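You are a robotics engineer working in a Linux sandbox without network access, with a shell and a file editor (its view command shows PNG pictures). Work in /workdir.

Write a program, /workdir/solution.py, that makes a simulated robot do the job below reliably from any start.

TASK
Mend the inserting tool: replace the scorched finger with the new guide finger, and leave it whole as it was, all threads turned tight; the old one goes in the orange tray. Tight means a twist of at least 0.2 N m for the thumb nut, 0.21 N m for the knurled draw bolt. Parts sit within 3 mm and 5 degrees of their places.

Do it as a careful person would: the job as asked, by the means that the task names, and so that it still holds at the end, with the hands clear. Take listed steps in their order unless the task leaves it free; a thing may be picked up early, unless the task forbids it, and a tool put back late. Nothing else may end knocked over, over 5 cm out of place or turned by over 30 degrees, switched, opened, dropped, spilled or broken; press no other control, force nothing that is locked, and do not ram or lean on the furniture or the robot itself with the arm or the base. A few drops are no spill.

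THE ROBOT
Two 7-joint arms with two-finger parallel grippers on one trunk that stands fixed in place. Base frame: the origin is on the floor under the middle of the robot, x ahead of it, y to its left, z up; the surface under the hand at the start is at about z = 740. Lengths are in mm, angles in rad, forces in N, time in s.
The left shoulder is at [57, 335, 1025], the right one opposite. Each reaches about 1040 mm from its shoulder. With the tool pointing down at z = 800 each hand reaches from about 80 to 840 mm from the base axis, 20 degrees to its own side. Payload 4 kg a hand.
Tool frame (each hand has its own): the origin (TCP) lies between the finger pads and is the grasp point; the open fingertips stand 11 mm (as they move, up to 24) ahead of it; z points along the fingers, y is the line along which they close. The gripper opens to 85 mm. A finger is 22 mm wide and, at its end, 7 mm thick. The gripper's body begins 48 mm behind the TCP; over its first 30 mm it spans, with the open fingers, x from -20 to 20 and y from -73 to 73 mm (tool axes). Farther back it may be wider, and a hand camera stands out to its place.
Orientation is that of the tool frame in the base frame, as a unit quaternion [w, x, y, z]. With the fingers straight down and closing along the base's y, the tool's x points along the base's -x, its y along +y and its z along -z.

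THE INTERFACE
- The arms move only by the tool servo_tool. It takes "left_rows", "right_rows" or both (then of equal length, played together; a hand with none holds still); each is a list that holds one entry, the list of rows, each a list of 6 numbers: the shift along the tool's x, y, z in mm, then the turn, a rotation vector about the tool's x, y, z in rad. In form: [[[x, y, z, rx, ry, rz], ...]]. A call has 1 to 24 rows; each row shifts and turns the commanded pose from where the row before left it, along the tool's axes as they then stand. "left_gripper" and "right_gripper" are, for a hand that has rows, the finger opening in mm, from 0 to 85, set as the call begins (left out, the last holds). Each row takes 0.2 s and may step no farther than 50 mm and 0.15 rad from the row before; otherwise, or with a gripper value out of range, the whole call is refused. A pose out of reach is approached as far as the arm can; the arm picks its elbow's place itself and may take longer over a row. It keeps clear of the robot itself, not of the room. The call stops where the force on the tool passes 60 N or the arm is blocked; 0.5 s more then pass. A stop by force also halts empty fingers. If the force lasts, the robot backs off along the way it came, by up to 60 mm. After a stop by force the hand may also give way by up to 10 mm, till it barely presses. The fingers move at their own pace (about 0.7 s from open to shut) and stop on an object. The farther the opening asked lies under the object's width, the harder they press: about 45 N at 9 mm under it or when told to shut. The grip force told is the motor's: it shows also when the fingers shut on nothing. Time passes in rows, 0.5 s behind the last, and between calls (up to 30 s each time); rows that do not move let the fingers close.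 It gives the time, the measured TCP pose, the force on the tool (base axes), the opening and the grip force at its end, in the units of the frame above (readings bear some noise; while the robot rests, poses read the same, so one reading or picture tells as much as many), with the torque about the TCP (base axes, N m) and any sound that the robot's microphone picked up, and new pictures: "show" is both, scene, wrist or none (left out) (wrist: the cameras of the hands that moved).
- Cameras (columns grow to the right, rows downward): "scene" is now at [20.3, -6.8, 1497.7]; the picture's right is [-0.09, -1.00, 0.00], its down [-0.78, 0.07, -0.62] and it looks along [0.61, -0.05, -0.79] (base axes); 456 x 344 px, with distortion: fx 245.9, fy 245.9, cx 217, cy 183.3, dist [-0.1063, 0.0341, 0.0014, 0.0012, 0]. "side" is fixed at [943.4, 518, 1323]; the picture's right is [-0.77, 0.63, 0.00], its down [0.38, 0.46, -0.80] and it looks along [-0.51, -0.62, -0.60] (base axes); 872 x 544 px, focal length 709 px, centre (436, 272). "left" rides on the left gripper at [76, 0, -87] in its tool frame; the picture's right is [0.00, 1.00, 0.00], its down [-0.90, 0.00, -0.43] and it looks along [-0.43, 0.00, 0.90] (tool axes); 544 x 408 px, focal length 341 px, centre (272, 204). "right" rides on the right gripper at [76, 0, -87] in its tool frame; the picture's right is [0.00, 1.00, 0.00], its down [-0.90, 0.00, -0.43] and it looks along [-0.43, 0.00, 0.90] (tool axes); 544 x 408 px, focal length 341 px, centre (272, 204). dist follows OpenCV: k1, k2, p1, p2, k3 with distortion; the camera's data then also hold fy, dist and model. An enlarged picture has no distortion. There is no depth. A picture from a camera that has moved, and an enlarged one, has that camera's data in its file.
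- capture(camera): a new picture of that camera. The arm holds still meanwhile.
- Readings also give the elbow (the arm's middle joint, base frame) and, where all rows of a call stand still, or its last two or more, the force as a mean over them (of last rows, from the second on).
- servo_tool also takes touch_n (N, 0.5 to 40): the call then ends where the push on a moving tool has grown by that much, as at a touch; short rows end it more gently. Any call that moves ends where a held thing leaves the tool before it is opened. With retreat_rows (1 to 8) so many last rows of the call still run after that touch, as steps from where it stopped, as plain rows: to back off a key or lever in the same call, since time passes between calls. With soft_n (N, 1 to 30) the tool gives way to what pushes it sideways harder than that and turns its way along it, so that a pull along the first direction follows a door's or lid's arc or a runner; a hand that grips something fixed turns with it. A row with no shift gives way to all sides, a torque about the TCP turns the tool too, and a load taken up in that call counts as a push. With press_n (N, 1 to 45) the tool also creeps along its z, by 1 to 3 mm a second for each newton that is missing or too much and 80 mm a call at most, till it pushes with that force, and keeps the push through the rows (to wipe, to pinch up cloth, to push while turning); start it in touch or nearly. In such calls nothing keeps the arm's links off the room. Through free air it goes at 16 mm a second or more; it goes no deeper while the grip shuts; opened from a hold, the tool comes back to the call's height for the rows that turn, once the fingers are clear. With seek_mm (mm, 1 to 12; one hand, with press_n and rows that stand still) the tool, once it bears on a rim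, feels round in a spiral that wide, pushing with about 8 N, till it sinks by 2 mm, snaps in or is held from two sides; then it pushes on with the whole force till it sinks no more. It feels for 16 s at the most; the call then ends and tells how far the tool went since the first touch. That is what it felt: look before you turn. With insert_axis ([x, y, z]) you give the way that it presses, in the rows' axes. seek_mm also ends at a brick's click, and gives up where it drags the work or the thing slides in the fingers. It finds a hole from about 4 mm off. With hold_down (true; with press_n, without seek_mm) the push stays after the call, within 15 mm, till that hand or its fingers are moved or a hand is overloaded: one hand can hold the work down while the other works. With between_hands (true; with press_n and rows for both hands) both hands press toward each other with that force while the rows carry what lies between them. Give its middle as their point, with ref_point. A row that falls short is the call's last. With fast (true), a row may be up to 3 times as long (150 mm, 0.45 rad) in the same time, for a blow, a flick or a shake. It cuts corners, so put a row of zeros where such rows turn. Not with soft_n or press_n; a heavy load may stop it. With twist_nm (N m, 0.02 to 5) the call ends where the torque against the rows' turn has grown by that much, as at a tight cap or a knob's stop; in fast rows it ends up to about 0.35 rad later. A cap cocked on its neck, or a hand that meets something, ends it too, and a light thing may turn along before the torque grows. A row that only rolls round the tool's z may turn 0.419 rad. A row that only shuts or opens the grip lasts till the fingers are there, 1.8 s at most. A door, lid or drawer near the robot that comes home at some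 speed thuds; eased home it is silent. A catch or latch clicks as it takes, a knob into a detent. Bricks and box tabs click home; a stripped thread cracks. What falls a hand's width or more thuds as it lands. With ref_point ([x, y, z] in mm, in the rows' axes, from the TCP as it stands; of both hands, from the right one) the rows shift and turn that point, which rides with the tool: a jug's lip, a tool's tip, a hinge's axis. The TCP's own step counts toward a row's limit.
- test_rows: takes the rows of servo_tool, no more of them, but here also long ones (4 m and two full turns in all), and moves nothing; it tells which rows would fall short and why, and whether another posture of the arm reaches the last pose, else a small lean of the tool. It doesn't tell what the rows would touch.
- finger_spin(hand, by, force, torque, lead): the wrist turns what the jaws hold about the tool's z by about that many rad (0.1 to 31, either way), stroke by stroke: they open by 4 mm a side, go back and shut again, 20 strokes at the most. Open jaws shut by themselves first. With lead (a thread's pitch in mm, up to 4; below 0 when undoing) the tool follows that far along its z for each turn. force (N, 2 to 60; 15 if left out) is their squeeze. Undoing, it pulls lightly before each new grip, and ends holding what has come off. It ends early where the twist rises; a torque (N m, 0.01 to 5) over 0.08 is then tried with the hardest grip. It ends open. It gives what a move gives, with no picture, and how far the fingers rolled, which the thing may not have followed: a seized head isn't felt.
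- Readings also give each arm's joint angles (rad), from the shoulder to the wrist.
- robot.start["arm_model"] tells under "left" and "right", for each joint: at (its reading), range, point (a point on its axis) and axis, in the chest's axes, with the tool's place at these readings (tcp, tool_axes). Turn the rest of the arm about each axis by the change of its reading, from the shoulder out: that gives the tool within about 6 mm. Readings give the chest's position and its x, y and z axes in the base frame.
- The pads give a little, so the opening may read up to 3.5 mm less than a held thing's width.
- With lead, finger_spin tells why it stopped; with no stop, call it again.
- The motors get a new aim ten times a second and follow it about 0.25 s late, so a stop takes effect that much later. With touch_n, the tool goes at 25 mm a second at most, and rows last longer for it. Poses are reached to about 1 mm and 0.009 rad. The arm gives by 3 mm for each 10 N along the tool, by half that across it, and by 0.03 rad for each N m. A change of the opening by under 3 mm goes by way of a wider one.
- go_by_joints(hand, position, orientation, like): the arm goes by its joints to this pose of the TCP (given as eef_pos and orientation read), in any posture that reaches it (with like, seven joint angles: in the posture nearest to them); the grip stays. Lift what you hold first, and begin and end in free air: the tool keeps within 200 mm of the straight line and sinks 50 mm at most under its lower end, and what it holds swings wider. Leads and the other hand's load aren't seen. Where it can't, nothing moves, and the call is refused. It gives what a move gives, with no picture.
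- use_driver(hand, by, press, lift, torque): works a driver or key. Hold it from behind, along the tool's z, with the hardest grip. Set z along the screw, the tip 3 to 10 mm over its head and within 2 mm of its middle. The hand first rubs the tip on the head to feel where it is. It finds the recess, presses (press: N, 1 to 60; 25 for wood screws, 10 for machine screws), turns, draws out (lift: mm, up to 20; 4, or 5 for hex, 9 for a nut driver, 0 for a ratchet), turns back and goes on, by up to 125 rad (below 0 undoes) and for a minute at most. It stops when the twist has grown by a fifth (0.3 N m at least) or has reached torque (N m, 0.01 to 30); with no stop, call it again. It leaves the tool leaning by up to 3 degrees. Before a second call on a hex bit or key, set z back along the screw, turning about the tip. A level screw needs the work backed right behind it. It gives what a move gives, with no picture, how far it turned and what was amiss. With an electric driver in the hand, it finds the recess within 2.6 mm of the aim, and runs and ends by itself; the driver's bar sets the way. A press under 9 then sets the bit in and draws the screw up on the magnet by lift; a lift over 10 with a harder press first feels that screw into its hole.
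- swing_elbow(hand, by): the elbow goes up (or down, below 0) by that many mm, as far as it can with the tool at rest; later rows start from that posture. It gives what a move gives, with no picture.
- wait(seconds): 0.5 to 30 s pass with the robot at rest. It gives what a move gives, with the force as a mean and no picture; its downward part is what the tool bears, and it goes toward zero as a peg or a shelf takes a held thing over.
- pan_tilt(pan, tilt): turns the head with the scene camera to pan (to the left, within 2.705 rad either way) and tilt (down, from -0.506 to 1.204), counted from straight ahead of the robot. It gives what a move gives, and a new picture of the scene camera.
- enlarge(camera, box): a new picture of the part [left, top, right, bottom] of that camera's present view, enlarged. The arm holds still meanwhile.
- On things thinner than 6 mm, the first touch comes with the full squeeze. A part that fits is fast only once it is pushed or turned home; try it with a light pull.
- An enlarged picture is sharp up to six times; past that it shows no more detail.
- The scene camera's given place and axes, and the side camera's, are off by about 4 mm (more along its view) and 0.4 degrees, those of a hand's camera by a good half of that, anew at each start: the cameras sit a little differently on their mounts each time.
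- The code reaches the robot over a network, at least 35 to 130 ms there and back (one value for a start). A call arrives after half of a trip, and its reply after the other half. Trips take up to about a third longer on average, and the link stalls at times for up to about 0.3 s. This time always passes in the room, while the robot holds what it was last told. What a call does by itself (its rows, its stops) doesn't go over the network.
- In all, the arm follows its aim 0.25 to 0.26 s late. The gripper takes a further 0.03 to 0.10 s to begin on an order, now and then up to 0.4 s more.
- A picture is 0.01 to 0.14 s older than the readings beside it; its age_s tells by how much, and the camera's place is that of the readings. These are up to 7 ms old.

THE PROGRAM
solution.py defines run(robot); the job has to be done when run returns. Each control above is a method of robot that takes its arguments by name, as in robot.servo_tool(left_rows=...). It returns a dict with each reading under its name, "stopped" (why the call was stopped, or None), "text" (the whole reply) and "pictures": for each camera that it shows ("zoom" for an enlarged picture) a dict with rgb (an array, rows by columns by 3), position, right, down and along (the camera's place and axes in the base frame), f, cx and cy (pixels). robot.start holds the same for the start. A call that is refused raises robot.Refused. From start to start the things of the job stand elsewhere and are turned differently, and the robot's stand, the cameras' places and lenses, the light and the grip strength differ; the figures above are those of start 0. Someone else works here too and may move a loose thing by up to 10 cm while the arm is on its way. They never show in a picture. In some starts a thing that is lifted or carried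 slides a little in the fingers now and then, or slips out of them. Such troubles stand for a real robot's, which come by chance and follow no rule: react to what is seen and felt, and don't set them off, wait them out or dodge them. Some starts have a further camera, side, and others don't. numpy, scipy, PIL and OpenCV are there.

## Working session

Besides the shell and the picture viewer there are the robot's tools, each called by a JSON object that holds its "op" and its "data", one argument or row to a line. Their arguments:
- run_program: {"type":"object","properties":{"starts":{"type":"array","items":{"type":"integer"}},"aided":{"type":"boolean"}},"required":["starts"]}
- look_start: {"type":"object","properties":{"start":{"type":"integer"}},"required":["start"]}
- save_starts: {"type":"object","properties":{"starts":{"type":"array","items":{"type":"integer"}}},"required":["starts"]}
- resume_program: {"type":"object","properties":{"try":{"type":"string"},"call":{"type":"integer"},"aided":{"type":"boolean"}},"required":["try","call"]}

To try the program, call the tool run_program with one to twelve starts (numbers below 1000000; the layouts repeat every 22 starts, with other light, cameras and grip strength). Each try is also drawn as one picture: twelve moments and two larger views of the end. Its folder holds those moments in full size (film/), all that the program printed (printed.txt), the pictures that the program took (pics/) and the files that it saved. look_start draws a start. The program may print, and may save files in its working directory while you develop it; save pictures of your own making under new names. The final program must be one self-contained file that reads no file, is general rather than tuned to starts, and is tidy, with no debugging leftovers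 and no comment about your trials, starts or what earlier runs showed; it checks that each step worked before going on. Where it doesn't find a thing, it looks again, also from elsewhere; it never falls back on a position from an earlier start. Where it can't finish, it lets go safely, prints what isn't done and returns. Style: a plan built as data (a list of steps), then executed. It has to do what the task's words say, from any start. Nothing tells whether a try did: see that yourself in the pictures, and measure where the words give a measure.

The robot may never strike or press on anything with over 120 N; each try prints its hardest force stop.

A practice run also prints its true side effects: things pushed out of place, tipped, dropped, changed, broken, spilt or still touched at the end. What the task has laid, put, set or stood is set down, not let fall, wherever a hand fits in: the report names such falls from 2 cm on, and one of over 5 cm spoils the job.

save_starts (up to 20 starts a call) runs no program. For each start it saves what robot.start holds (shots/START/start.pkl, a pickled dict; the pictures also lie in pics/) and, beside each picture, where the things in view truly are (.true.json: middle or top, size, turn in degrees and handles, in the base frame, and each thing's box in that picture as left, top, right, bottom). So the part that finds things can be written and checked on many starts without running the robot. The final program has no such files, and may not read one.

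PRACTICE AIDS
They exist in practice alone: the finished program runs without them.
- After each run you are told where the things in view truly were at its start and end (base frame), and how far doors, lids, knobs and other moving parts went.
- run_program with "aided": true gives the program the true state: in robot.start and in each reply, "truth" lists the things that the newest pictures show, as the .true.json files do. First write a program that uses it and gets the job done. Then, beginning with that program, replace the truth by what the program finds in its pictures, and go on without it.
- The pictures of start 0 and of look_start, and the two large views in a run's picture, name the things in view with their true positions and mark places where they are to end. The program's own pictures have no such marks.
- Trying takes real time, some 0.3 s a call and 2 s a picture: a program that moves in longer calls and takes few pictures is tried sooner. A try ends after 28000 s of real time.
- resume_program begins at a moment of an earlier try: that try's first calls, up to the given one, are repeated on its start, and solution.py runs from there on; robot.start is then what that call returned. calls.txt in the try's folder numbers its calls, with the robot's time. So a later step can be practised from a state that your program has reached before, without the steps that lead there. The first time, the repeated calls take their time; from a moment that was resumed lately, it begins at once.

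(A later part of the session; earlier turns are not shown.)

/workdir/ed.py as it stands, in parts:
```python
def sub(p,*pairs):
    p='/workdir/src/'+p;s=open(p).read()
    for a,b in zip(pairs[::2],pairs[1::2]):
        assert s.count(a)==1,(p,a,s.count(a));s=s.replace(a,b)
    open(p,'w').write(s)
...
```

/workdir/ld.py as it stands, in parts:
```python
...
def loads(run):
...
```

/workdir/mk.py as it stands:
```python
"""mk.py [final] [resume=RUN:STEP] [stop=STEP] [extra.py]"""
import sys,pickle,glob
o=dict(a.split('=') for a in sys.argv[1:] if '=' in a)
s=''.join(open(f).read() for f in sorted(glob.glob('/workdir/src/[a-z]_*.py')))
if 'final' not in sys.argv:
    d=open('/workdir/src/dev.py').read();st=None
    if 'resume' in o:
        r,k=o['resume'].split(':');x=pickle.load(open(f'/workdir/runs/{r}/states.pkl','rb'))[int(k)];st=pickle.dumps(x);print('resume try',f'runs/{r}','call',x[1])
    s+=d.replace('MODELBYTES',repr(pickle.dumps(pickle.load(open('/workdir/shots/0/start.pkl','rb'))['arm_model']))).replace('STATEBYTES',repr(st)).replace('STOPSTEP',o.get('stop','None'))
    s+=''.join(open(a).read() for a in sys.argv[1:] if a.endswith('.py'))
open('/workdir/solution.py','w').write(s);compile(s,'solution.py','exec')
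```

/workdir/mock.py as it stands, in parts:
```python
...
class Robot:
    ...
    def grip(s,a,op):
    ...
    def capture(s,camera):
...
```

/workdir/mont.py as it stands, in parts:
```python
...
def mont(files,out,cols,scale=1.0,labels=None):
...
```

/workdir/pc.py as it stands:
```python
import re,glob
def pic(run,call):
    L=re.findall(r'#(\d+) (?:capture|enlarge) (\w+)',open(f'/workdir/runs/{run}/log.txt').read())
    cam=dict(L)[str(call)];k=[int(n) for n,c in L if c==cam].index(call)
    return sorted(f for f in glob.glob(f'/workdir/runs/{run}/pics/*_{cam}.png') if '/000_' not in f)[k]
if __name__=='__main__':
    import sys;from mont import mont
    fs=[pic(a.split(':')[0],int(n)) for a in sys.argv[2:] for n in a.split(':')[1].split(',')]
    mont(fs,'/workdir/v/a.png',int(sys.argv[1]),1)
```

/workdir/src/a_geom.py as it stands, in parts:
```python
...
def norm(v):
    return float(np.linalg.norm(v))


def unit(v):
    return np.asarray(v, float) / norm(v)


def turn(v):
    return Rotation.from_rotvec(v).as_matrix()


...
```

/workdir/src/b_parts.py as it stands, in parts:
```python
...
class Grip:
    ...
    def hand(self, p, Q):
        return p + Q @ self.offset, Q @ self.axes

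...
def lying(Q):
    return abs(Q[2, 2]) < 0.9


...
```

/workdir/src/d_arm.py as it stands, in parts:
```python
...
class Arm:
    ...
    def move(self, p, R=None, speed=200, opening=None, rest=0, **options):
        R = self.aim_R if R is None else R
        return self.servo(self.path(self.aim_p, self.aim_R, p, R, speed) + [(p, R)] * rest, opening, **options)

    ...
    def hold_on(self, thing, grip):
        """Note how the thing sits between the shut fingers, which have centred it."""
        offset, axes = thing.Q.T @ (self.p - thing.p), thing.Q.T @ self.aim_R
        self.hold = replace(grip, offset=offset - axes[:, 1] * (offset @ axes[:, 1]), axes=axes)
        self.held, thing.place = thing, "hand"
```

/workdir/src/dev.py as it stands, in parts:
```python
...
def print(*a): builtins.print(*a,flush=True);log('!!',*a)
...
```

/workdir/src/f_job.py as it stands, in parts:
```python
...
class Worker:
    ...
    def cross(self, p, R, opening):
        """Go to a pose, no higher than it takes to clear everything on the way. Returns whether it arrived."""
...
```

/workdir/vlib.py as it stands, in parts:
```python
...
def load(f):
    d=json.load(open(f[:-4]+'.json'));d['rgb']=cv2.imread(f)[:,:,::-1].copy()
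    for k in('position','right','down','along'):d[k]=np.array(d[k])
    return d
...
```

{"op": "resume_program", "data": {
  "try": "runs/037_start103",
  "call": 461,
  "aided": true
}}

```text
start 103: the program ran to its end; ended at 954 s after 2 calls; force stops 0; side effects: it bolt is still touched; picture: runs/040_start103/film.png
truly, at the start (base frame, mm): guide finger middle [455.0, 130.0, 797.0], turned -90.0 degrees; guide finger middle [472.0, 140.0, 797.0], turned -30.0 degrees; guide finger middle [472.0, 160.0, 797.0], turned 30.0 degrees; guide finger middle [455.0, 170.0, 797.0], turned 90.0 degrees; guide finger middle [515.0, -60.0, 783.0], turned -90.0 degrees; guide finger middle [438.0, 140.0, 797.0], turned -150.0 degrees; clamp ring middle [455.0, 150.0, 784.0], turned -90.0 degrees; bronze stripper middle [455.0, 150.0, 814.0], turned -90.0 degrees; guide cap middle [455.0, 150.0, 839.0], turned -90.0 degrees; thumb nut middle [455.0, 212.0, 798.0], turned -90.0 degrees; thumb nut middle [455.0, 88.0, 799.0], turned -90.0 degrees; knurled draw bolt middle [455.0, 150.0, 818.0], turned -90.0 degrees; scorched finger middle [438.0, 160.0, 797.0], turned 150.0 degrees; orange tray top [385.0, -170.0, 744.0], turned -90.0 degrees; orange tray middle [385.0, -170.0, 755.0], turned -90.0 degrees; inserting tool leaflet middle [663.0, 137.0, 873.0], turned -94.0 degrees
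truly, at the end (base frame, mm): guide finger middle [455.0, 171.0, 797.0], turned 90.0 degrees; guide finger middle [437.0, 161.0, 797.0], turned 150.0 degrees; guide finger middle [437.0, 140.0, 797.0], turned -150.0 degrees; clamp ring middle [455.0, 151.0, 784.0], turned -91.0 degrees; bronze stripper middle [455.0, 150.0, 814.0], turned -90.0 degrees; guide cap middle [455.0, 150.0, 839.0], turned -90.0 degrees; thumb nut middle [455.0, 212.0, 798.0], turned 138.0 degrees; thumb nut middle [455.0, 88.0, 798.0], turned -81.0 degrees; knurled draw bolt middle [333.0, -12.0, 749.0], turned 176.0 degrees; scorched finger middle [379.0, -176.0, 747.0], turned 135.0 degrees; orange tray top [385.0, -170.0, 744.0], turned -90.0 degrees; orange tray middle [385.0, -170.0, 755.0], turned -90.0 degrees; inserting tool leaflet middle [663.0, 137.0, 873.0], turned -94.0 degrees
time_s 954.1
left_eef_pos [377.4, 12.9, 768.2]
left_orientation [-0.229, -0.249, 0.939, -0.06]
left_force [-0.1, 0.1, -0.5]
left_wrist_torque [-0.05, -0.01, 0.0]
left_opening 27.6
stopped None
{'name': 'knurled draw bolt', 'centre': [333.0, -12.0, 749.0], 'size': [28.0, 28.0, 97.0], 'yaw': 176.0, 'tilt': 82, 'foot_top_z': [728.0, 771.0]}
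{'name': 'knurled draw bolt', 'centre': [333.0, -12.0, 749.0], 'size': [28.0, 28.0, 97.0], 'yaw': 176.0, 'tilt': 82, 'foot_top_z': [728.0, 771.0]}
```

```bash
cd /workdir; cat > solution.py <<'E'
import numpy as np
from scipy.spatial.transform import Rotation
def run(robot):
    s=robot.start
    w,x,y,z=s['left_orientation'];R=Rotation.from_quat([x,y,z,w]).as_matrix()
    print([s.get(k) for k in ('time_s','left_eef_pos','left_force','left_wrist_torque','left_opening','stopped')],R[:,2].round(3),R[:,1].round(3))
    r=robot.capture(camera='left')
    for t in r['truth']:
        if 'bolt' in t['name']:print(t,'in hand',(R.T@(np.array(t['centre'])-s['left_eef_pos'])).round(1))
E
```

```text
(no output)
```

{"op": "resume_program", "data": {
  "try": "runs/037_start103",
  "call": 465,
  "aided": true
}}

```text
start 103: the program ran to its end; ended at 964 s after 1 calls; force stops 0; side effects: it bolt is still touched; picture: runs/041_start103/film.png
truly, at the start (base frame, mm): guide finger middle [455.0, 130.0, 797.0], turned -90.0 degrees; guide finger middle [472.0, 140.0, 797.0], turned -30.0 degrees; guide finger middle [472.0, 160.0, 797.0], turned 30.0 degrees; guide finger middle [455.0, 170.0, 797.0], turned 90.0 degrees; guide finger middle [515.0, -60.0, 783.0], turned -90.0 degrees; guide finger middle [438.0, 140.0, 797.0], turned -150.0 degrees; clamp ring middle [455.0, 150.0, 784.0], turned -90.0 degrees; bronze stripper middle [455.0, 150.0, 814.0], turned -90.0 degrees; guide cap middle [455.0, 150.0, 839.0], turned -90.0 degrees; thumb nut middle [455.0, 212.0, 798.0], turned -90.0 degrees; thumb nut middle [455.0, 88.0, 799.0], turned -90.0 degrees; knurled draw bolt middle [455.0, 150.0, 818.0], turned -90.0 degrees; scorched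 finger middle [438.0, 160.0, 797.0], turned 150.0 degrees; orange tray top [385.0, -170.0, 744.0], turned -90.0 degrees; orange tray middle [385.0, -170.0, 755.0], turned -90.0 degrees; inserting tool leaflet middle [663.0, 137.0, 873.0], turned -94.0 degrees
truly, at the end (base frame, mm): guide finger middle [455.0, 171.0, 797.0], turned 90.0 degrees; guide finger middle [437.0, 161.0, 797.0], turned 150.0 degrees; guide finger middle [437.0, 140.0, 797.0], turned -150.0 degrees; clamp ring middle [455.0, 151.0, 784.0], turned -91.0 degrees; bronze stripper middle [455.0, 150.0, 814.0], turned -90.0 degrees; guide cap middle [455.0, 150.0, 839.0], turned -90.0 degrees; thumb nut middle [455.0, 212.0, 798.0], turned 138.0 degrees; thumb nut middle [455.0, 88.0, 798.0], turned -81.0 degrees; knurled draw bolt middle [449.0, 138.0, 920.0], turned 45.0 degrees; scorched finger middle [379.0, -176.0, 747.0], turned 135.0 degrees; orange tray top [385.0, -170.0, 744.0], turned -90.0 degrees; inserting tool leaflet middle [663.0, 137.0, 873.0], turned -94.0 degrees; orange tray middle [385.0, -170.0, 755.0], turned -90.0 degrees
[963.5, [463.7, 163.2, 972.6], [-0.1, 0.1, -1.3], [0.02, 0.0, 0.04], 27.2, None] [-0.409 -0.713 -0.57 ] [ 0.867 -0.499  0.002]
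{'name': 'knurled draw bolt', 'centre': [449.0, 138.0, 920.0], 'size': [28.0, 28.0, 97.0], 'yaw': 45.0, 'tilt': 16, 'foot_top_z': [868.0, 971.0]} in hand [26.6 -0.3 53.9]
```

{"op": "resume_program", "data": {
  "try": "runs/037_start103",
  "call": 470,
  "aided": true
}}

```text
start 103: the program ran to its end; ended at 969 s after 1 calls; force stops 0; side effects: it bolt is still touched; picture: runs/042_start103/film.png
truly, at the start (base frame, mm): guide finger middle [455.0, 130.0, 797.0], turned -90.0 degrees; guide finger middle [472.0, 140.0, 797.0], turned -30.0 degrees; guide finger middle [472.0, 160.0, 797.0], turned 30.0 degrees; guide finger middle [455.0, 170.0, 797.0], turned 90.0 degrees; guide finger middle [515.0, -60.0, 783.0], turned -90.0 degrees; guide finger middle [438.0, 140.0, 797.0], turned -150.0 degrees; clamp ring middle [455.0, 150.0, 784.0], turned -90.0 degrees; bronze stripper middle [455.0, 150.0, 814.0], turned -90.0 degrees; guide cap middle [455.0, 150.0, 839.0], turned -90.0 degrees; thumb nut middle [455.0, 212.0, 798.0], turned -90.0 degrees; thumb nut middle [455.0, 88.0, 799.0], turned -90.0 degrees; knurled draw bolt middle [455.0, 150.0, 818.0], turned -90.0 degrees; scorched finger middle [438.0, 160.0, 797.0], turned 150.0 degrees; orange tray top [385.0, -170.0, 744.0], turned -90.0 degrees; orange tray middle [385.0, -170.0, 755.0], turned -90.0 degrees; inserting tool leaflet middle [663.0, 137.0, 873.0], turned -94.0 degrees
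truly, at the end (base frame, mm): guide finger middle [455.0, 171.0, 797.0], turned 90.0 degrees; guide finger middle [437.0, 161.0, 797.0], turned 150.0 degrees; guide finger middle [437.0, 140.0, 797.0], turned -150.0 degrees; clamp ring middle [455.0, 151.0, 784.0], turned -91.0 degrees; bronze stripper middle [455.0, 150.0, 814.0], turned -90.0 degrees; guide cap middle [455.0, 150.0, 840.0], turned -90.0 degrees; thumb nut middle [455.0, 212.0, 798.0], turned 138.0 degrees; thumb nut middle [455.0, 88.0, 798.0], turned -81.0 degrees; knurled draw bolt middle [448.0, 140.0, 897.0], turned 41.0 degrees; scorched finger middle [379.0, -176.0, 747.0], turned 135.0 degrees; orange tray top [385.0, -170.0, 744.0], turned -90.0 degrees; inserting tool leaflet middle [663.0, 137.0, 873.0], turned -94.0 degrees; orange tray middle [385.0, -170.0, 755.0], turned -90.0 degrees
[969.2, [462.9, 164.2, 949.2], [-0.1, 0.0, -0.1], [-0.04, 0.02, 0.05], 27.6, "stopped in row 3 (left hand): the force on the tool changed by as much as was asked; the commanded pose now lies on the row's line, as far along as the tool got"] [-0.412 -0.713 -0.567] [ 0.866 -0.501  0.001]
{'name': 'knurled draw bolt', 'centre': [448.0, 140.0, 897.0], 'size': [28.0, 28.0, 97.0], 'yaw': 41.0, 'tilt': 16, 'foot_top_z': [845.0, 948.0]} in hand [26.9 -0.8 53. ]
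```

```bash
cd /workdir; cp sol_037.py solution.py; cat slides.py; python3 slides.py 2>&1 | tail -40; grep -n "def check_load" -A32 src_034/f_job.py
```

```text
import re,glob,sys,numpy as np
for f in sorted(sum([glob.glob(f'runs/{a}_*/log.txt') for a in sys.argv[1:]],[])):
    t=None;n=0;out=[]
    for l in open(f):
        m=re.search(r'TRUE-belief \[([^]]*)\].*tilt (\d+)',l)
        if l.startswith('  #'):call=l.split()[0]
        if l.startswith('> taken') and m:t=(l.split(' TRUE')[0][8:],np.array(m[1].split(),float),int(m[2]));n+=1
        elif l.startswith('> lower') and m and t:
            d=np.array(m[1].split(),float)-t[1]
            if np.abs(d).max()>1.8 or (abs(int(m[2])-t[2])>3 and 'bolt' not in t[0] and 'scor' not in t[0]):out.append(f'{t[0]}{call} {d.round(1)} tilt {t[2]}->{m[2]}')
            t=None
        elif l.startswith('> recover') and m and 'lost' in l:out.append(f'LOST {l[10:].strip()[:110]}')
    print(f[5:-8],n,*['\n     '+o for o in out])
```

```bash
cd /workdir; python3 slides.py 025 026 027 028 029 030 031 032 033 034 035 036 2>&1 | cut -c1-170; grep -ln "check_load" src*/f_job.py runs/035*/solution.py | head -3; grep -n "def check_load" -A32 $(ls runs/035*/solution.py | head -1)
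```

```text
028_start0 3
028_start13 3
028_start21 3
028_start4 3
029_start0 14
029_start13 14
029_start21 3
029_start4 0
030_start23 0
030_start24 0
030_start26 0
030_start27 0
030_start29 0
030_start41 0
030_start42 0
030_start43 0
031_start23 5
031_start24 12 
     scorched finger#233 [-0.7 -1.9  1.3] tilt 0->62 
     second nut#275 [-2.5  1.   0.1] tilt 0->0
031_start26 3 
     stripper#100 [ 0.2 -0.4 -3.5] tilt 0->0 
     LOST first nut lost TRUE-belief [-17.9   4.7 -33.6] at [594.0, -43.0, 750.0] yaw -32.0 (belief -45) tilt 3
031_start27 4 
     LOST clamp ring lost TRUE-belief [  1.5   0.3 -51. ] at [711.0, 67.0, 785.0] yaw -135.0 (belief 45) tilt 2
031_start29 12
031_start41 12 
     new finger#242 [-1.9 -0.5 -0.6] tilt 0->0
031_start42 6
031_start43 7
032_start44 12
032_start45 12
032_start47 12 
     draw bolt#487 [ 1.3  2.6 -2.3] tilt 82->1
032_start48 12 
     new finger#240 [0.2 2.3 0.6] tilt 0->0 
     draw bolt#471 [ 2.   0.4 -0.9] tilt 82->1
032_start50 12 
     LOST clamp ring lost TRUE-belief [ -0.3   2.  -40.7] at [505.0, 99.0, 784.0] yaw -90.0 (belief 90) tilt 0 
     second nut#296 [ 0.9 -2.  -0.2] tilt 0->0 
     first nut#366 [ 0.1 -3.   0.6] tilt 0->0
032_start52 8 
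     draw bolt#64 [ 0.9 -2.  -2.2] tilt 0->82 
     LOST second nut lost TRUE-belief [-47.2 141.5 -68.7] at [559.0, 203.0, 748.0] yaw -134.0 (belief -178) tilt 180
032_start53 13 
     first nut#357 [-0.4  2.  -0.3] tilt 1->1 
     draw bolt#474 [ 3.2  1.3 -2.2] tilt 83->2
032_start57 12 
     scorched finger#242 [ 0.   2.1 -0.8] tilt 0->62
032_start59 17 
     LOST clamp ring lost TRUE-belief [-10.3  17.1 -89.5] at [458.0, 535.0, 746.0] yaw 30.0 (belief -150) tilt 0 
     LOST clamp ring lost TRUE-belief [ -2.6   3.9 -91.1] at [454.0, 539.0, 746.0] yaw 27.0 (belief -150) tilt 0 
     guide cap#488 [-2.7  1.5 -7.6] tilt 0->33
032_start61 0
032_start64 11 
     second nut#292 [ 0.3  2.1 -0.3] tilt 0->0
032_start65 12 
     draw bolt#465 [-0.9  5.2 -3.3] tilt 82->2
033_start52 14 
     LOST clamp ring lost TRUE-belief [-17.6 -91.8 -84.8] at [642.0, 81.0, 758.0] yaw -77.0 (belief 111) tilt 12 (belief 
     clamp ring#276 [ 0.5  0.3 -0.7] tilt 14->1 
     second nut#345 [-0.7  2.2  0.8] tilt 1->1 
     first nut#415 [-0.3  2.3 -0.4] tilt 1->1 
     draw bolt#574 [-1.6  1.2 -2.9] tilt 82->79 
     draw bolt#596 [ 2.3 -0.2 -1.2] tilt 83->1
033_start59 14 
     clamp ring#219 [-0.4  1.  -4. ] tilt 0->1 
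     scorched finger#240 [2.5 2.4 5.3] tilt 0->56 
     LOST clamp ring lost TRUE-belief [  9.2  91.2 -45.5] at [484.0, 542.0, 746.0] yaw -38.0 (belief 129) tilt 0 (belief 
     first nut#384 [2.7 0.  2.9] tilt 0->4 
     first nut#401 [2.2 0.  2.9] tilt 0->4 
     first nut#417 [2.5 0.2 1.8] tilt 1->4 
     first nut#433 [ 3.2 -0.4  2.6] tilt 1->2 
     first nut#452 [ 2.  -0.1  2.6] tilt 1->4
033_start61 13 
     draw bolt#60 [-1.1 -0.8  2.4] tilt 0->83 
     scorched finger#238 [3.  2.1 2.5] tilt 0->65 
     new finger#254 [-2.2 -0.8  0.1] tilt 0->0 
     first nut#363 [2.5 0.6 2.3] tilt 0->4 
     first nut#385 [2.8 1.5 1.7] tilt 1->5 
     first nut#419 [3.1 0.7 2.3] tilt 1->5 
     first nut#435 [ 1.   0.3 -0.6] tilt 0->12
033_start65 14 
     new finger#253 [-0.4  2.6  3.2] tilt 0->3 
     draw bolt#516 [-0.1  0.8 -2.7] tilt 82->79 
     draw bolt#531 [-2.3  1.7 -2.3] tilt 82->3
034_start66 1 
     LOST draw bolt lost TRUE-belief [-164.5 -177.2 -140.2] at [370.0, -4.0, 749.0] yaw 172.0 (belief 124) tilt 82 (beli
034_start67 7 
     LOST guide cap lost TRUE-belief [  2.2  -9.9 -94.5] at [466.0, 51.0, 761.0] yaw -91.0 (belief 90) tilt 24 (belief 0 
     guide cap#100 [ 0.9  0.1 -0.3] tilt 24->1 
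     LOST second nut lost TRUE-belief [ 18.6  10.3 -79.2] at [569.0, 241.0, 748.0] yaw -173.0 (belief 65) tilt 180 (beli 
     LOST new finger lost TRUE-belief [-25.1  92.8 -77.9] at [555.0, 30.0, 797.0] yaw -90.0 (belief -142) tilt 0 (belief
034_start68 3 
     LOST stripper lost TRUE-belief [  1.8   0.2 -59.8] at [455.0, 650.0, 814.0] yaw -83.0 (belief 90) tilt 0 (belief 0) 
     LOST stripper lost TRUE-belief [ -74.2   16.6 -123.6] at [314.0, 675.0, 753.0] yaw -106.0 (belief 90) tilt 99 (beli 
     LOST first nut lost TRUE-belief [ -1.6 149.3 -31.4] at [455.0, 712.0, 798.0] yaw -90.0 (belief 60) tilt 0 (belief 0
034_start69 6 
     draw bolt#66 [-0.4  1.7 -2.4] tilt 0->82 
     LOST guide cap lost TRUE-belief [-125.   180.9 -111. ] at [305.0, 892.0, 751.0] yaw -9.0 (belief 90) tilt 180 (beli 
     LOST scorched finger lost TRUE-belief [  14.6  -20.8 -145.5] at [440.0, 550.0, 744.0] yaw 160.0 (belief 132) tilt 9
034_start70 1 
     LOST draw bolt lost TRUE-belief [-137.5  -19.9 -885.1] at [535.0, 77.0, 9.0] yaw -136.0 (belief 62) tilt 82 (belief
034_start71 20 
     draw bolt#62 [-0.4  0.3 -2.5] tilt 0->81 
     LOST first nut lost TRUE-belief [ 24.5 -17.  -80.6] at [649.0, -21.0, 748.0] yaw -2.0 (belief -16) tilt 0 (belief 0 
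     LOST scorched finger lost TRUE-belief [  77.8    8.7 -161.8] at [552.0, -72.0, 743.0] yaw 72.0 (belief 58) tilt 90  
     LOST scorched finger lost TRUE-belief [ -1.3   0.8 -16.6] at [552.0, -72.0, 743.0] yaw 72.0 (belief 72) tilt 90 (be 
     LOST new finger lost TRUE-belief [  20.2   11.8 -113. ] at [645.0, -73.0, 744.0] yaw 43.0 (belief -157) tilt 93 (be 
     LOST new finger lost TRUE-belief [-26.4  -5.  -36.6] at [555.0, -43.0, 743.0] yaw 4.0 (belief 157) tilt 90 (belief  
     LOST new finger lost TRUE-belief [-29.2   0.7 -52.9] at [551.0, -65.0, 743.0] yaw -128.0 (belief -111) tilt 90 (bel 
     new finger#394 [ 0.6 -0.6 -1.2] tilt 90->4 
     LOST guide cap lost TRUE-belief [ 145.6  189.  -142.6] at [858.0, 257.0, 751.0] yaw -108.0 (belief 45) tilt 180 (be 
     guide cap#783 [ 0.9 -2.7  9.7] tilt 180->157 
     LOST guide cap lost TRUE-belief [-25.7 -68.8 -48.9] at [727.0, 279.0, 751.0] yaw -82.0 (belief -25) tilt 180 (belie
035_start72 12 
     first nut#346 [-0.9  2.2 -0.3] tilt 0->0
035_start73 12 
     clamp ring#293 [-1.9 -2.8 -0.1] tilt 0->0 
     first nut#392 [ 0.2 -2.1  0. ] tilt 1->0
035_start74 12 
     draw bolt#64 [ 1.  -3.7 -3.4] tilt 0->83 
     new finger#270 [ 1.9 -1.3 -0.5] tilt 0->0 
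     second nut#314 [-0.2  2.2 -0.5] tilt 1->1
035_start75 12 
     second nut#299 [-0.3 -1.2  3.7] tilt 0->3 
     first nut#369 [ 0.2 -1.9  0.1] tilt 1->1
035_start76 14 
     draw bolt#69 [-0.4  2.  -2.2] tilt 1->83 
     first nut#376 [-1.3  2.9 -0.3] tilt 1->0 
     draw bolt#504 [1.3 2.4 9. ] tilt 82->95 
     draw bolt#521 [ 1.8  2.7 -3.5] tilt 82->79 
     draw bolt#540 [ 2.2  2.1 -2.7] tilt 82->0
035_start77 12 
     scorched finger#238 [ 0.2  1.1 -2.1] tilt 0->59 
     new finger#259 [0.8 2.7 0.3] tilt 0->0
035_start78 13 
     draw bolt#61 [ 0.2  2.3 -2.1] tilt 1->82 
     first nut#362 [-0.7  2.3 -0.7] tilt 0->0 
     draw bolt#482 [ 2.2  4.5 10.2] tilt 82->96
035_start79 12 
     draw bolt#483 [-0.5  2.3 -1.7] tilt 82->0
036_start80 11
036_start81 12
036_start82 12 
     draw bolt#64 [ 0.7  1.1 -1.9] tilt 0->82 
     scorched finger#238 [ 0.8  2.  -1.3] tilt 0->63 
     draw bolt#476 [-0.2  2.2 -2.9] tilt 82->0
036_start83 13 
     LOST second nut lost TRUE-belief [  0.5  57.4 -37.8] at [452.0, 424.0, 748.0] yaw 100.0 (belief 43) tilt 0 (belief 
036_start84 12
036_start85 12 
     first nut#343 [-0.5  3.  -0.9] tilt 1->1 
     draw bolt#452 [ 1.1  1.1 -2.1] tilt 82->0
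036_start86 12 
     scorched finger#230 [-3.   0.5 -0.9] tilt 0->62 
     draw bolt#480 [ 0.8  2.7 -2.3] tilt 83->0
036_start87 12 
     draw bolt#63 [-0.6  0.5 -2.4] tilt 0->80
036_start88 12 
     draw bolt#525 [ 1.5  2.8 -2.3] tilt 82->0
036_start89 12 
     draw bolt#451 [ 0.4  2.8 -1.4] tilt 83->0
036_start90 12 
     draw bolt#59 [-2.   0.2 -2. ] tilt 0->82 
     second nut#286 [-4.1  0.5  0.6] tilt 1->1 
     first nut#359 [-3.   1.3 -0.6] tilt 0->0 
     draw bolt#481 [-1.9  2.7 -3. ] tilt 82->0
036_start91 12 
     draw bolt#506 [-0.5  3.4 -2.2] tilt 82->0
runs/035_start72/solution.py
runs/035_start73/solution.py
runs/035_start74/solution.py
811:    def check_load(self, view):
812-        """Fit the held part to the view, as it was gripped and as it would be after sliding or tipping."""
813-        thing = self.held
814-        pads = self.p + self.R[:, 2] * (pad_reach(self.opening) - 6)
815-
816-        def fit(drop, pivot):
817-            def pose_of(values):
818-                tipping = turn(self.R[:, 1] * (pivot + values[3]))
819-                return pads + tipping @ (thing.p - pads) + self.R @ values[:3] - drop * UP, tipping @ thing.Q
820-
821-            values, support = fit_edges([view], thing.kind.shape, pose_of, [1.5, 0.7, 1.5, 0.05], (12, 8, 5, 4))
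822-            p, Q = pose_of(values)
823-            shift = np.linalg.norm(thing.kind.points @ (Q - thing.Q).T + p - thing.p, axis=1).max()
824-            return support - 0.01 * min(shift, 10) - 0.1 * bool(drop or pivot), shift, p, Q
825-
826-        starts = itertools.product((0, 5, 10), (0, -0.25, 0.25, -0.5, 0.5))
827-        support, shift, p, Q = max(itertools.starmap(fit, starts), key=lambda found: found[0])
828-        if support > 0.3 and shift > 6.5 + len(thing.shunned):
829-            print(f"the {thing.name} has slid by {shift:.0f} mm in the fingers")
830-            thing.p, thing.Q, thing.shunned = p, Q, (*thing.shunned, self.hold)
831-            self.hold_on(thing, replace(self.hold, exact=False))
832-
833-    def hold_on(self, thing, grip):
834-        """Note how the thing sits between the shut fingers, which have centred it."""
835-        offset, axes = thing.Q.T @ (self.p - thing.p), thing.Q.T @ self.aim_R
836-        self.hold = replace(grip, offset=offset - axes[:, 1] * (offset @ axes[:, 1]), axes=axes)
837-        self.held, thing.place = thing, "hand"
838-
839-
840-# ---------------------------------------------------------------- the bench
841-
842-class Bench:
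843-    """What is known of the table: the things on it and where it has been seen bare."""
```

```bash
cd /workdir; cat mont.py; python3 - <<'E'
import glob,pickle,sys
from pc import pic
from mont import mont
fs=[sorted(glob.glob(f'runs/{r}_start103/pics/*_left.png'))[-1] for r in ('039','038','041','042')]
for r in sorted(glob.glob('runs/035_*')):
    for l in pickle.load(open(r+'/loads.pkl','rb')):
        if l[1]=='draw bolt':
            hz=l[5][:,2];ax=l[5].T@l[8][:,2]
            print(r,l[0],l[3],ax.round(2),l[8][2,2].round(2))
            if l[8][2,2]>.9:fs.append(pic(r[5:],l[0]))
print(len(fs));mont(fs[:12],'v/a.png',4,1)
E
```

```text
import sys,cv2,numpy as np
def mont(files,out,cols,scale=1.0,labels=None):
    ims=[cv2.imread(f) if isinstance(f,str) else f for f in files]
    ims=[cv2.resize(i,None,fx=scale,fy=scale,interpolation=cv2.INTER_AREA if scale<1 else cv2.INTER_CUBIC) for i in ims]
    h=max(i.shape[0] for i in ims);w=max(i.shape[1] for i in ims)
    rows=(len(ims)+cols-1)//cols
    M=np.zeros((rows*h,cols*w,3),np.uint8)
    for k,i in enumerate(ims):
        r,c=divmod(k,cols);M[r*h:r*h+i.shape[0],c*w:c*w+i.shape[1]]=i
        lab=labels[k] if labels else (files[k][-28:] if isinstance(files[k],str) else str(k))
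        cv2.putText(M,lab,(c*w+3,r*h+14),0,0.45,(0,255,255),1)
    cv2.imwrite(out,M)
if __name__=='__main__':
    mont(sys.argv[4:],sys.argv[1],int(sys.argv[2]),float(sys.argv[3]))
runs/035_start72 61 left [ 0.82  0.   -0.57] 0.13
runs/035_start72 468 left [ 0.82  0.   -0.57] 1.0
runs/035_start73 61 left [ 0.82  0.   -0.57] 0.13
runs/035_start73 521 left [ 0.82 -0.   -0.57] 1.0
runs/035_start74 64 right [-0.82 -0.   -0.57] 0.13
runs/035_start74 499 right [-0.82  0.   -0.57] 1.0
runs/035_start75 61 left [ 0.82  0.   -0.57] 0.13
runs/035_start75 489 left [ 0.82  0.   -0.57] 1.0
runs/035_start76 69 left [ 0.82  0.   -0.57] 0.13
runs/035_start76 502 left [ 0.82 -0.   -0.57] 1.0
runs/035_start76 504 left [ 0.68 -0.   -0.73] 0.13
runs/035_start76 519 left [ 0.82 -0.   -0.57] 1.0
runs/035_start76 521 left [ 0.85 -0.   -0.52] 0.13
runs/035_start76 538 left [ 0.82  0.   -0.57] 1.0
runs/035_start76 542 left [ 0.82  0.   -0.57] 1.0
runs/035_start77 63 left [ 0.82 -0.   -0.57] 0.13
runs/035_start77 511 left [ 0.82 -0.   -0.57] 1.0
runs/035_start78 61 left [ 0.82  0.   -0.57] 0.13
runs/035_start78 480 left [ 0.82  0.   -0.57] 1.0
runs/035_start78 482 left [ 0.66  0.   -0.75] 0.13
runs/035_start78 496 left [ 0.82  0.   -0.57] 1.0
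runs/035_start79 58 left [-0.82 -0.   -0.57] 0.13
runs/035_start79 482 left [-0.82 -0.   -0.57] 1.0
16
```

View /workdir/v/a.png

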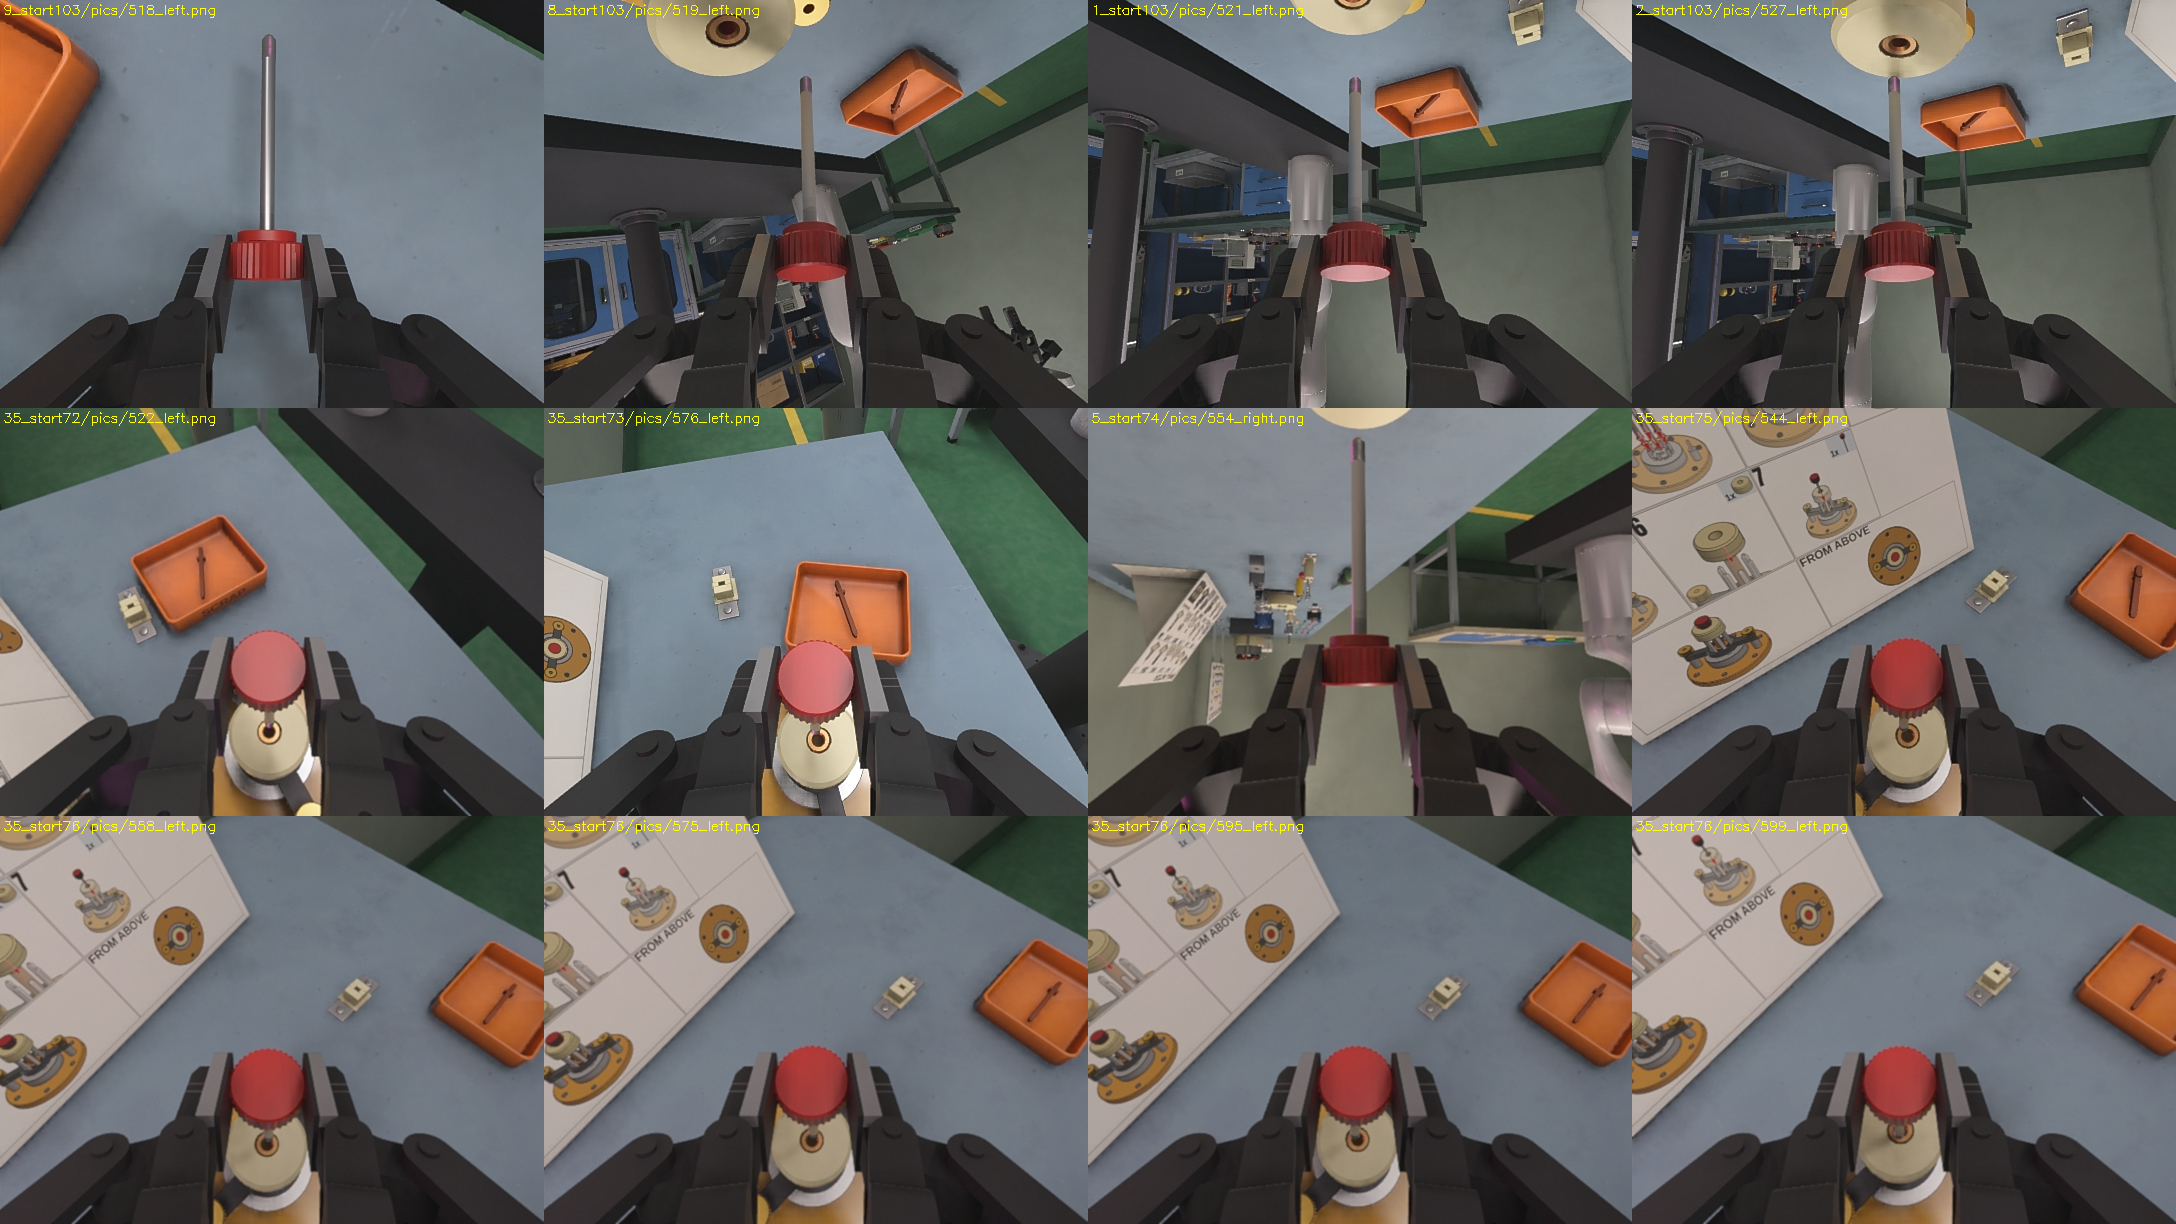

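```bash
cd /workdir; cat ed.py; cp -r src src_037; cat > e17.py <<'E'
from ed import sub
sub('f_job','''                centre, lowest = at(arm.aim_p, hand[2]), height
''','''                centre, lowest = at(arm.aim_p, hand[2]), height
                if thing.kind is BOLT and height < 58 and not self.in_bore():
                    self.note_swivel(np.arccos((height + 12) / 90))
                    break
''')
sub('f_job','''        arm.hold = replace(hold, exact=False)
        arm.move(at(arm.aim_p, max(above[2], arm.aim_p[2])), R, speed=25, touch_n=12)
''','''        arm.hold = replace(arm.hold, exact=False)
        arm.move(at(arm.aim_p, max(above[2], arm.aim_p[2])), R, speed=25, touch_n=12)

    def in_bore(self):
        """Whether the held bolt is in its bore: eased up a little, it cannot be moved sideways."""
        arm, p = self.arm, self.arm.aim_p
        arm.move(p + 5 * UP, speed=20, rest=1)
        guided = arm.move(p + 5 * UP + 9 * arm.aim_R[:, 1], speed=6, touch_n=3)
        arm.move(p + 5 * UP, speed=15, rest=1)
        arm.move(p - UP, speed=10, touch_n=4)
        return guided

    def note_swivel(self, angle):
        """The bolt has swung forward between the pads by this angle instead of going in."""
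        arm, bolt = self.arm, self.arm.held
        head, swung = bolt.p + 90 * bolt.Q[:, 2], turn(angle * unit(np.cross(arm.R[:, 2], UP)))
        bolt.p, bolt.Q = head + swung @ (bolt.p - head), swung @ bolt.Q
        arm.hold_on(bolt, arm.hold)
''')
E
python3 e17.py; python3 - <<'E'
import numpy as np
from scipy.spatial.transform import Rotation as R
z=np.array([.82,0,-.57]);ax=np.cross(z,[0,0,1]);print(R.from_rotvec(.5*ax/np.linalg.norm(ax)).apply([0,0,-1]))
E
cat > sw.py <<'E'


import os
SWIVEL={92:16,80:16,81:-16,82:8,84:30,85:0,86:22,87:5,88:-8,89:12}
def scenario(w,lg,wrap):
    n=int(os.getcwd().split('start')[-1].split('/')[0]);todo=[SWIVEL.get(n,0)];f=w.take
    def take(thing,grip):
        if thing.kind is BOLT and lying(thing.Q) and todo[0]:
            a=np.radians(todo[0]);todo[0]=0
            tilt=np.arccos(-grip.axes[2,2]);head=np.array([0,0,90.])
            T=turn(-a*unit(np.cross(grip.axes[:,2],UP)))
            g=replace(grip,offset=head+T@(grip.offset-head),axes=T@grip.axes)
            f(thing,g);h=w.arm.hold
            w.arm.hold=replace(h,offset=head+T.T@(h.offset-head),axes=T.T@h.axes);print('TEST swivel',np.degrees(a).round(),np.degrees(np.arccos(-g.axes[2,2])).round())
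        else:f(thing,grip)
    w.take=take
E
python3 mk.py resume=036_start80:23 sw.py
```

```text
def sub(p,*pairs):
    p='/workdir/src/'+p;s=open(p).read()
    for a,b in zip(pairs[::2],pairs[1::2]):
        assert s.count(a)==1,(p,a,s.count(a));s=s.replace(a,b)
    open(p,'w').write(s)
def between(p,a,b,new):
    p='/workdir/src/'+p;s=open(p).read();i=s.index(a);j=s.index(b,i) if b else len(s);open(p,'w').write(s[:i]+new+s[j:])
[ 0.47942554  0.         -0.87758256]
resume try runs/036_start80 call 471Traceback (most recent call last):
  File "/workdir/e17.py", line 2, in <module>
    sub('f_job','''                centre, lowest = at(arm.aim_p, hand[2]), height
    ~~~^^^^^^^^^^^^^^^^^^^^^^^^^^^^^^^^^^^^^^^^^^^^^^^^^^^^^^^^^^^^^^^^^^^^^^^^^^^
    ''','''                centre, lowest = at(arm.aim_p, hand[2]), height
    ^^^^^^^^^^^^^^^^^^^^^^^^^^^^^^^^^^^^^^^^^^^^^^^^^^^^^^^^^^^^^^^^^^^^^^
    ...<2 lines>...
                        break
                        ^^^^^
    ''')
    ^^^^
  File "/workdir/ed.py", line 2, in sub
    p='/workdir/src/'+p;s=open(p).read()
                          ~~~~^^^
FileNotFoundError: [Errno 2] No such file or directory: '/workdir/src/f_job'
```

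```bash
cd /workdir; sed -i "s/'f_job'/'f_job.py'/" e17.py; python3 e17.py; python3 mk.py resume=036_start80:23 sw.py; for s in 81 82 85 86 88 89; do grep "=== 23" runs/036_start$s/log.txt; grep "choose draw bolt" runs/036_start$s/log.txt | tail -1 | cut -c1-100; done
```

```text
resume try runs/036_start80 call 471
=== 23 bring ['draw bolt', 'tool'] call 527 t=1021.8
> choose draw bolt hand->tool left exact True gripyaw 0 tilt 55 off [ 13.6   0.  100.3] to [454.1 14
=== 23 bring ['draw bolt', 'tool'] call 464 t=1003.6
> choose draw bolt hand->tool left exact True gripyaw 225 tilt 55 off [ 9.6  9.7 99.6] to [710.4  67
=== 23 bring ['draw bolt', 'tool'] call 443 t=907.0
> choose draw bolt hand->tool left exact True gripyaw 165 tilt 55 off [ 12.4  -3.4 100.2] to [554.8 
=== 23 bring ['draw bolt', 'tool'] call 471 t=1030.7
> choose draw bolt hand->tool left exact True gripyaw 180 tilt 55 off [12.5 -0.1 99.7] to [704.3 100
=== 23 bring ['draw bolt', 'tool'] call 513 t=1034.1
> choose draw bolt hand->tool left exact True gripyaw 165 tilt 55 off [ 13.8  -3.7 100.8] to [606.1 
=== 23 bring ['draw bolt', 'tool'] call 441 t=909.3
> choose draw bolt hand->tool left exact True gripyaw 165 tilt 55 off [12.2 -3.  99.5] to [554.3  49
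```

{"op": "resume_program", "data": {
  "try": "runs/036_start80",
  "call": 471,
  "aided": true
}}

```text
start 80: the program ran to its end; ended at 1201 s after 106 calls; force stops 0; side effects: none; picture: runs/043_start80/film.png
truly, at the start (base frame, mm): guide finger middle [696.0, 53.0, 797.0], turned -135.0 degrees; guide finger middle [725.0, 81.0, 797.0], turned 45.0 degrees; guide finger middle [605.0, -124.0, 783.0], turned -135.0 degrees; guide finger middle [691.0, 72.0, 797.0], turned 165.0 degrees; clamp ring middle [711.0, 67.0, 784.0], turned -135.0 degrees; bronze stripper middle [711.0, 67.0, 814.0], turned -135.0 degrees; guide cap middle [711.0, 67.0, 839.0], turned -135.0 degrees; thumb nut middle [754.0, 111.0, 798.0], turned -135.0 degrees; thumb nut middle [667.0, 23.0, 799.0], turned -135.0 degrees; knurled draw bolt middle [711.0, 67.0, 818.0], turned -135.0 degrees; scorched finger middle [705.0, 86.0, 797.0], turned 105.0 degrees; orange tray top [435.0, -110.0, 744.0], turned -135.0 degrees; orange tray middle [435.0, -110.0, 755.0], turned -135.0 degrees
truly, at the end (base frame, mm): guide finger middle [696.0, 53.0, 797.0], turned -135.0 degrees; guide finger middle [716.0, 48.0, 797.0], turned -75.0 degrees; guide finger middle [725.0, 82.0, 797.0], turned 45.0 degrees; guide finger middle [705.0, 87.0, 797.0], turned 105.0 degrees; guide finger middle [691.0, 72.0, 797.0], turned 165.0 degrees; clamp ring middle [711.0, 68.0, 784.0], turned -135.0 degrees; bronze stripper middle [711.0, 68.0, 814.0], turned -136.0 degrees; guide cap middle [711.0, 68.0, 839.0], turned -135.0 degrees; thumb nut middle [754.0, 111.0, 798.0], turned 73.0 degrees; thumb nut middle [667.0, 23.0, 798.0], turned 35.0 degrees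; knurled draw bolt middle [711.0, 67.0, 818.0], turned 152.0 degrees; scorched finger middle [431.0, -114.0, 747.0], turned 135.0 degrees; orange tray top [435.0, -110.0, 744.0], turned -135.0 degrees
TEST swivel 16.0 39.0
the draw bolt does not go in; gripping it anew
done 1201.0 577 {'draw bolt': 28, 'first nut': 41, 'second nut': 41}
```

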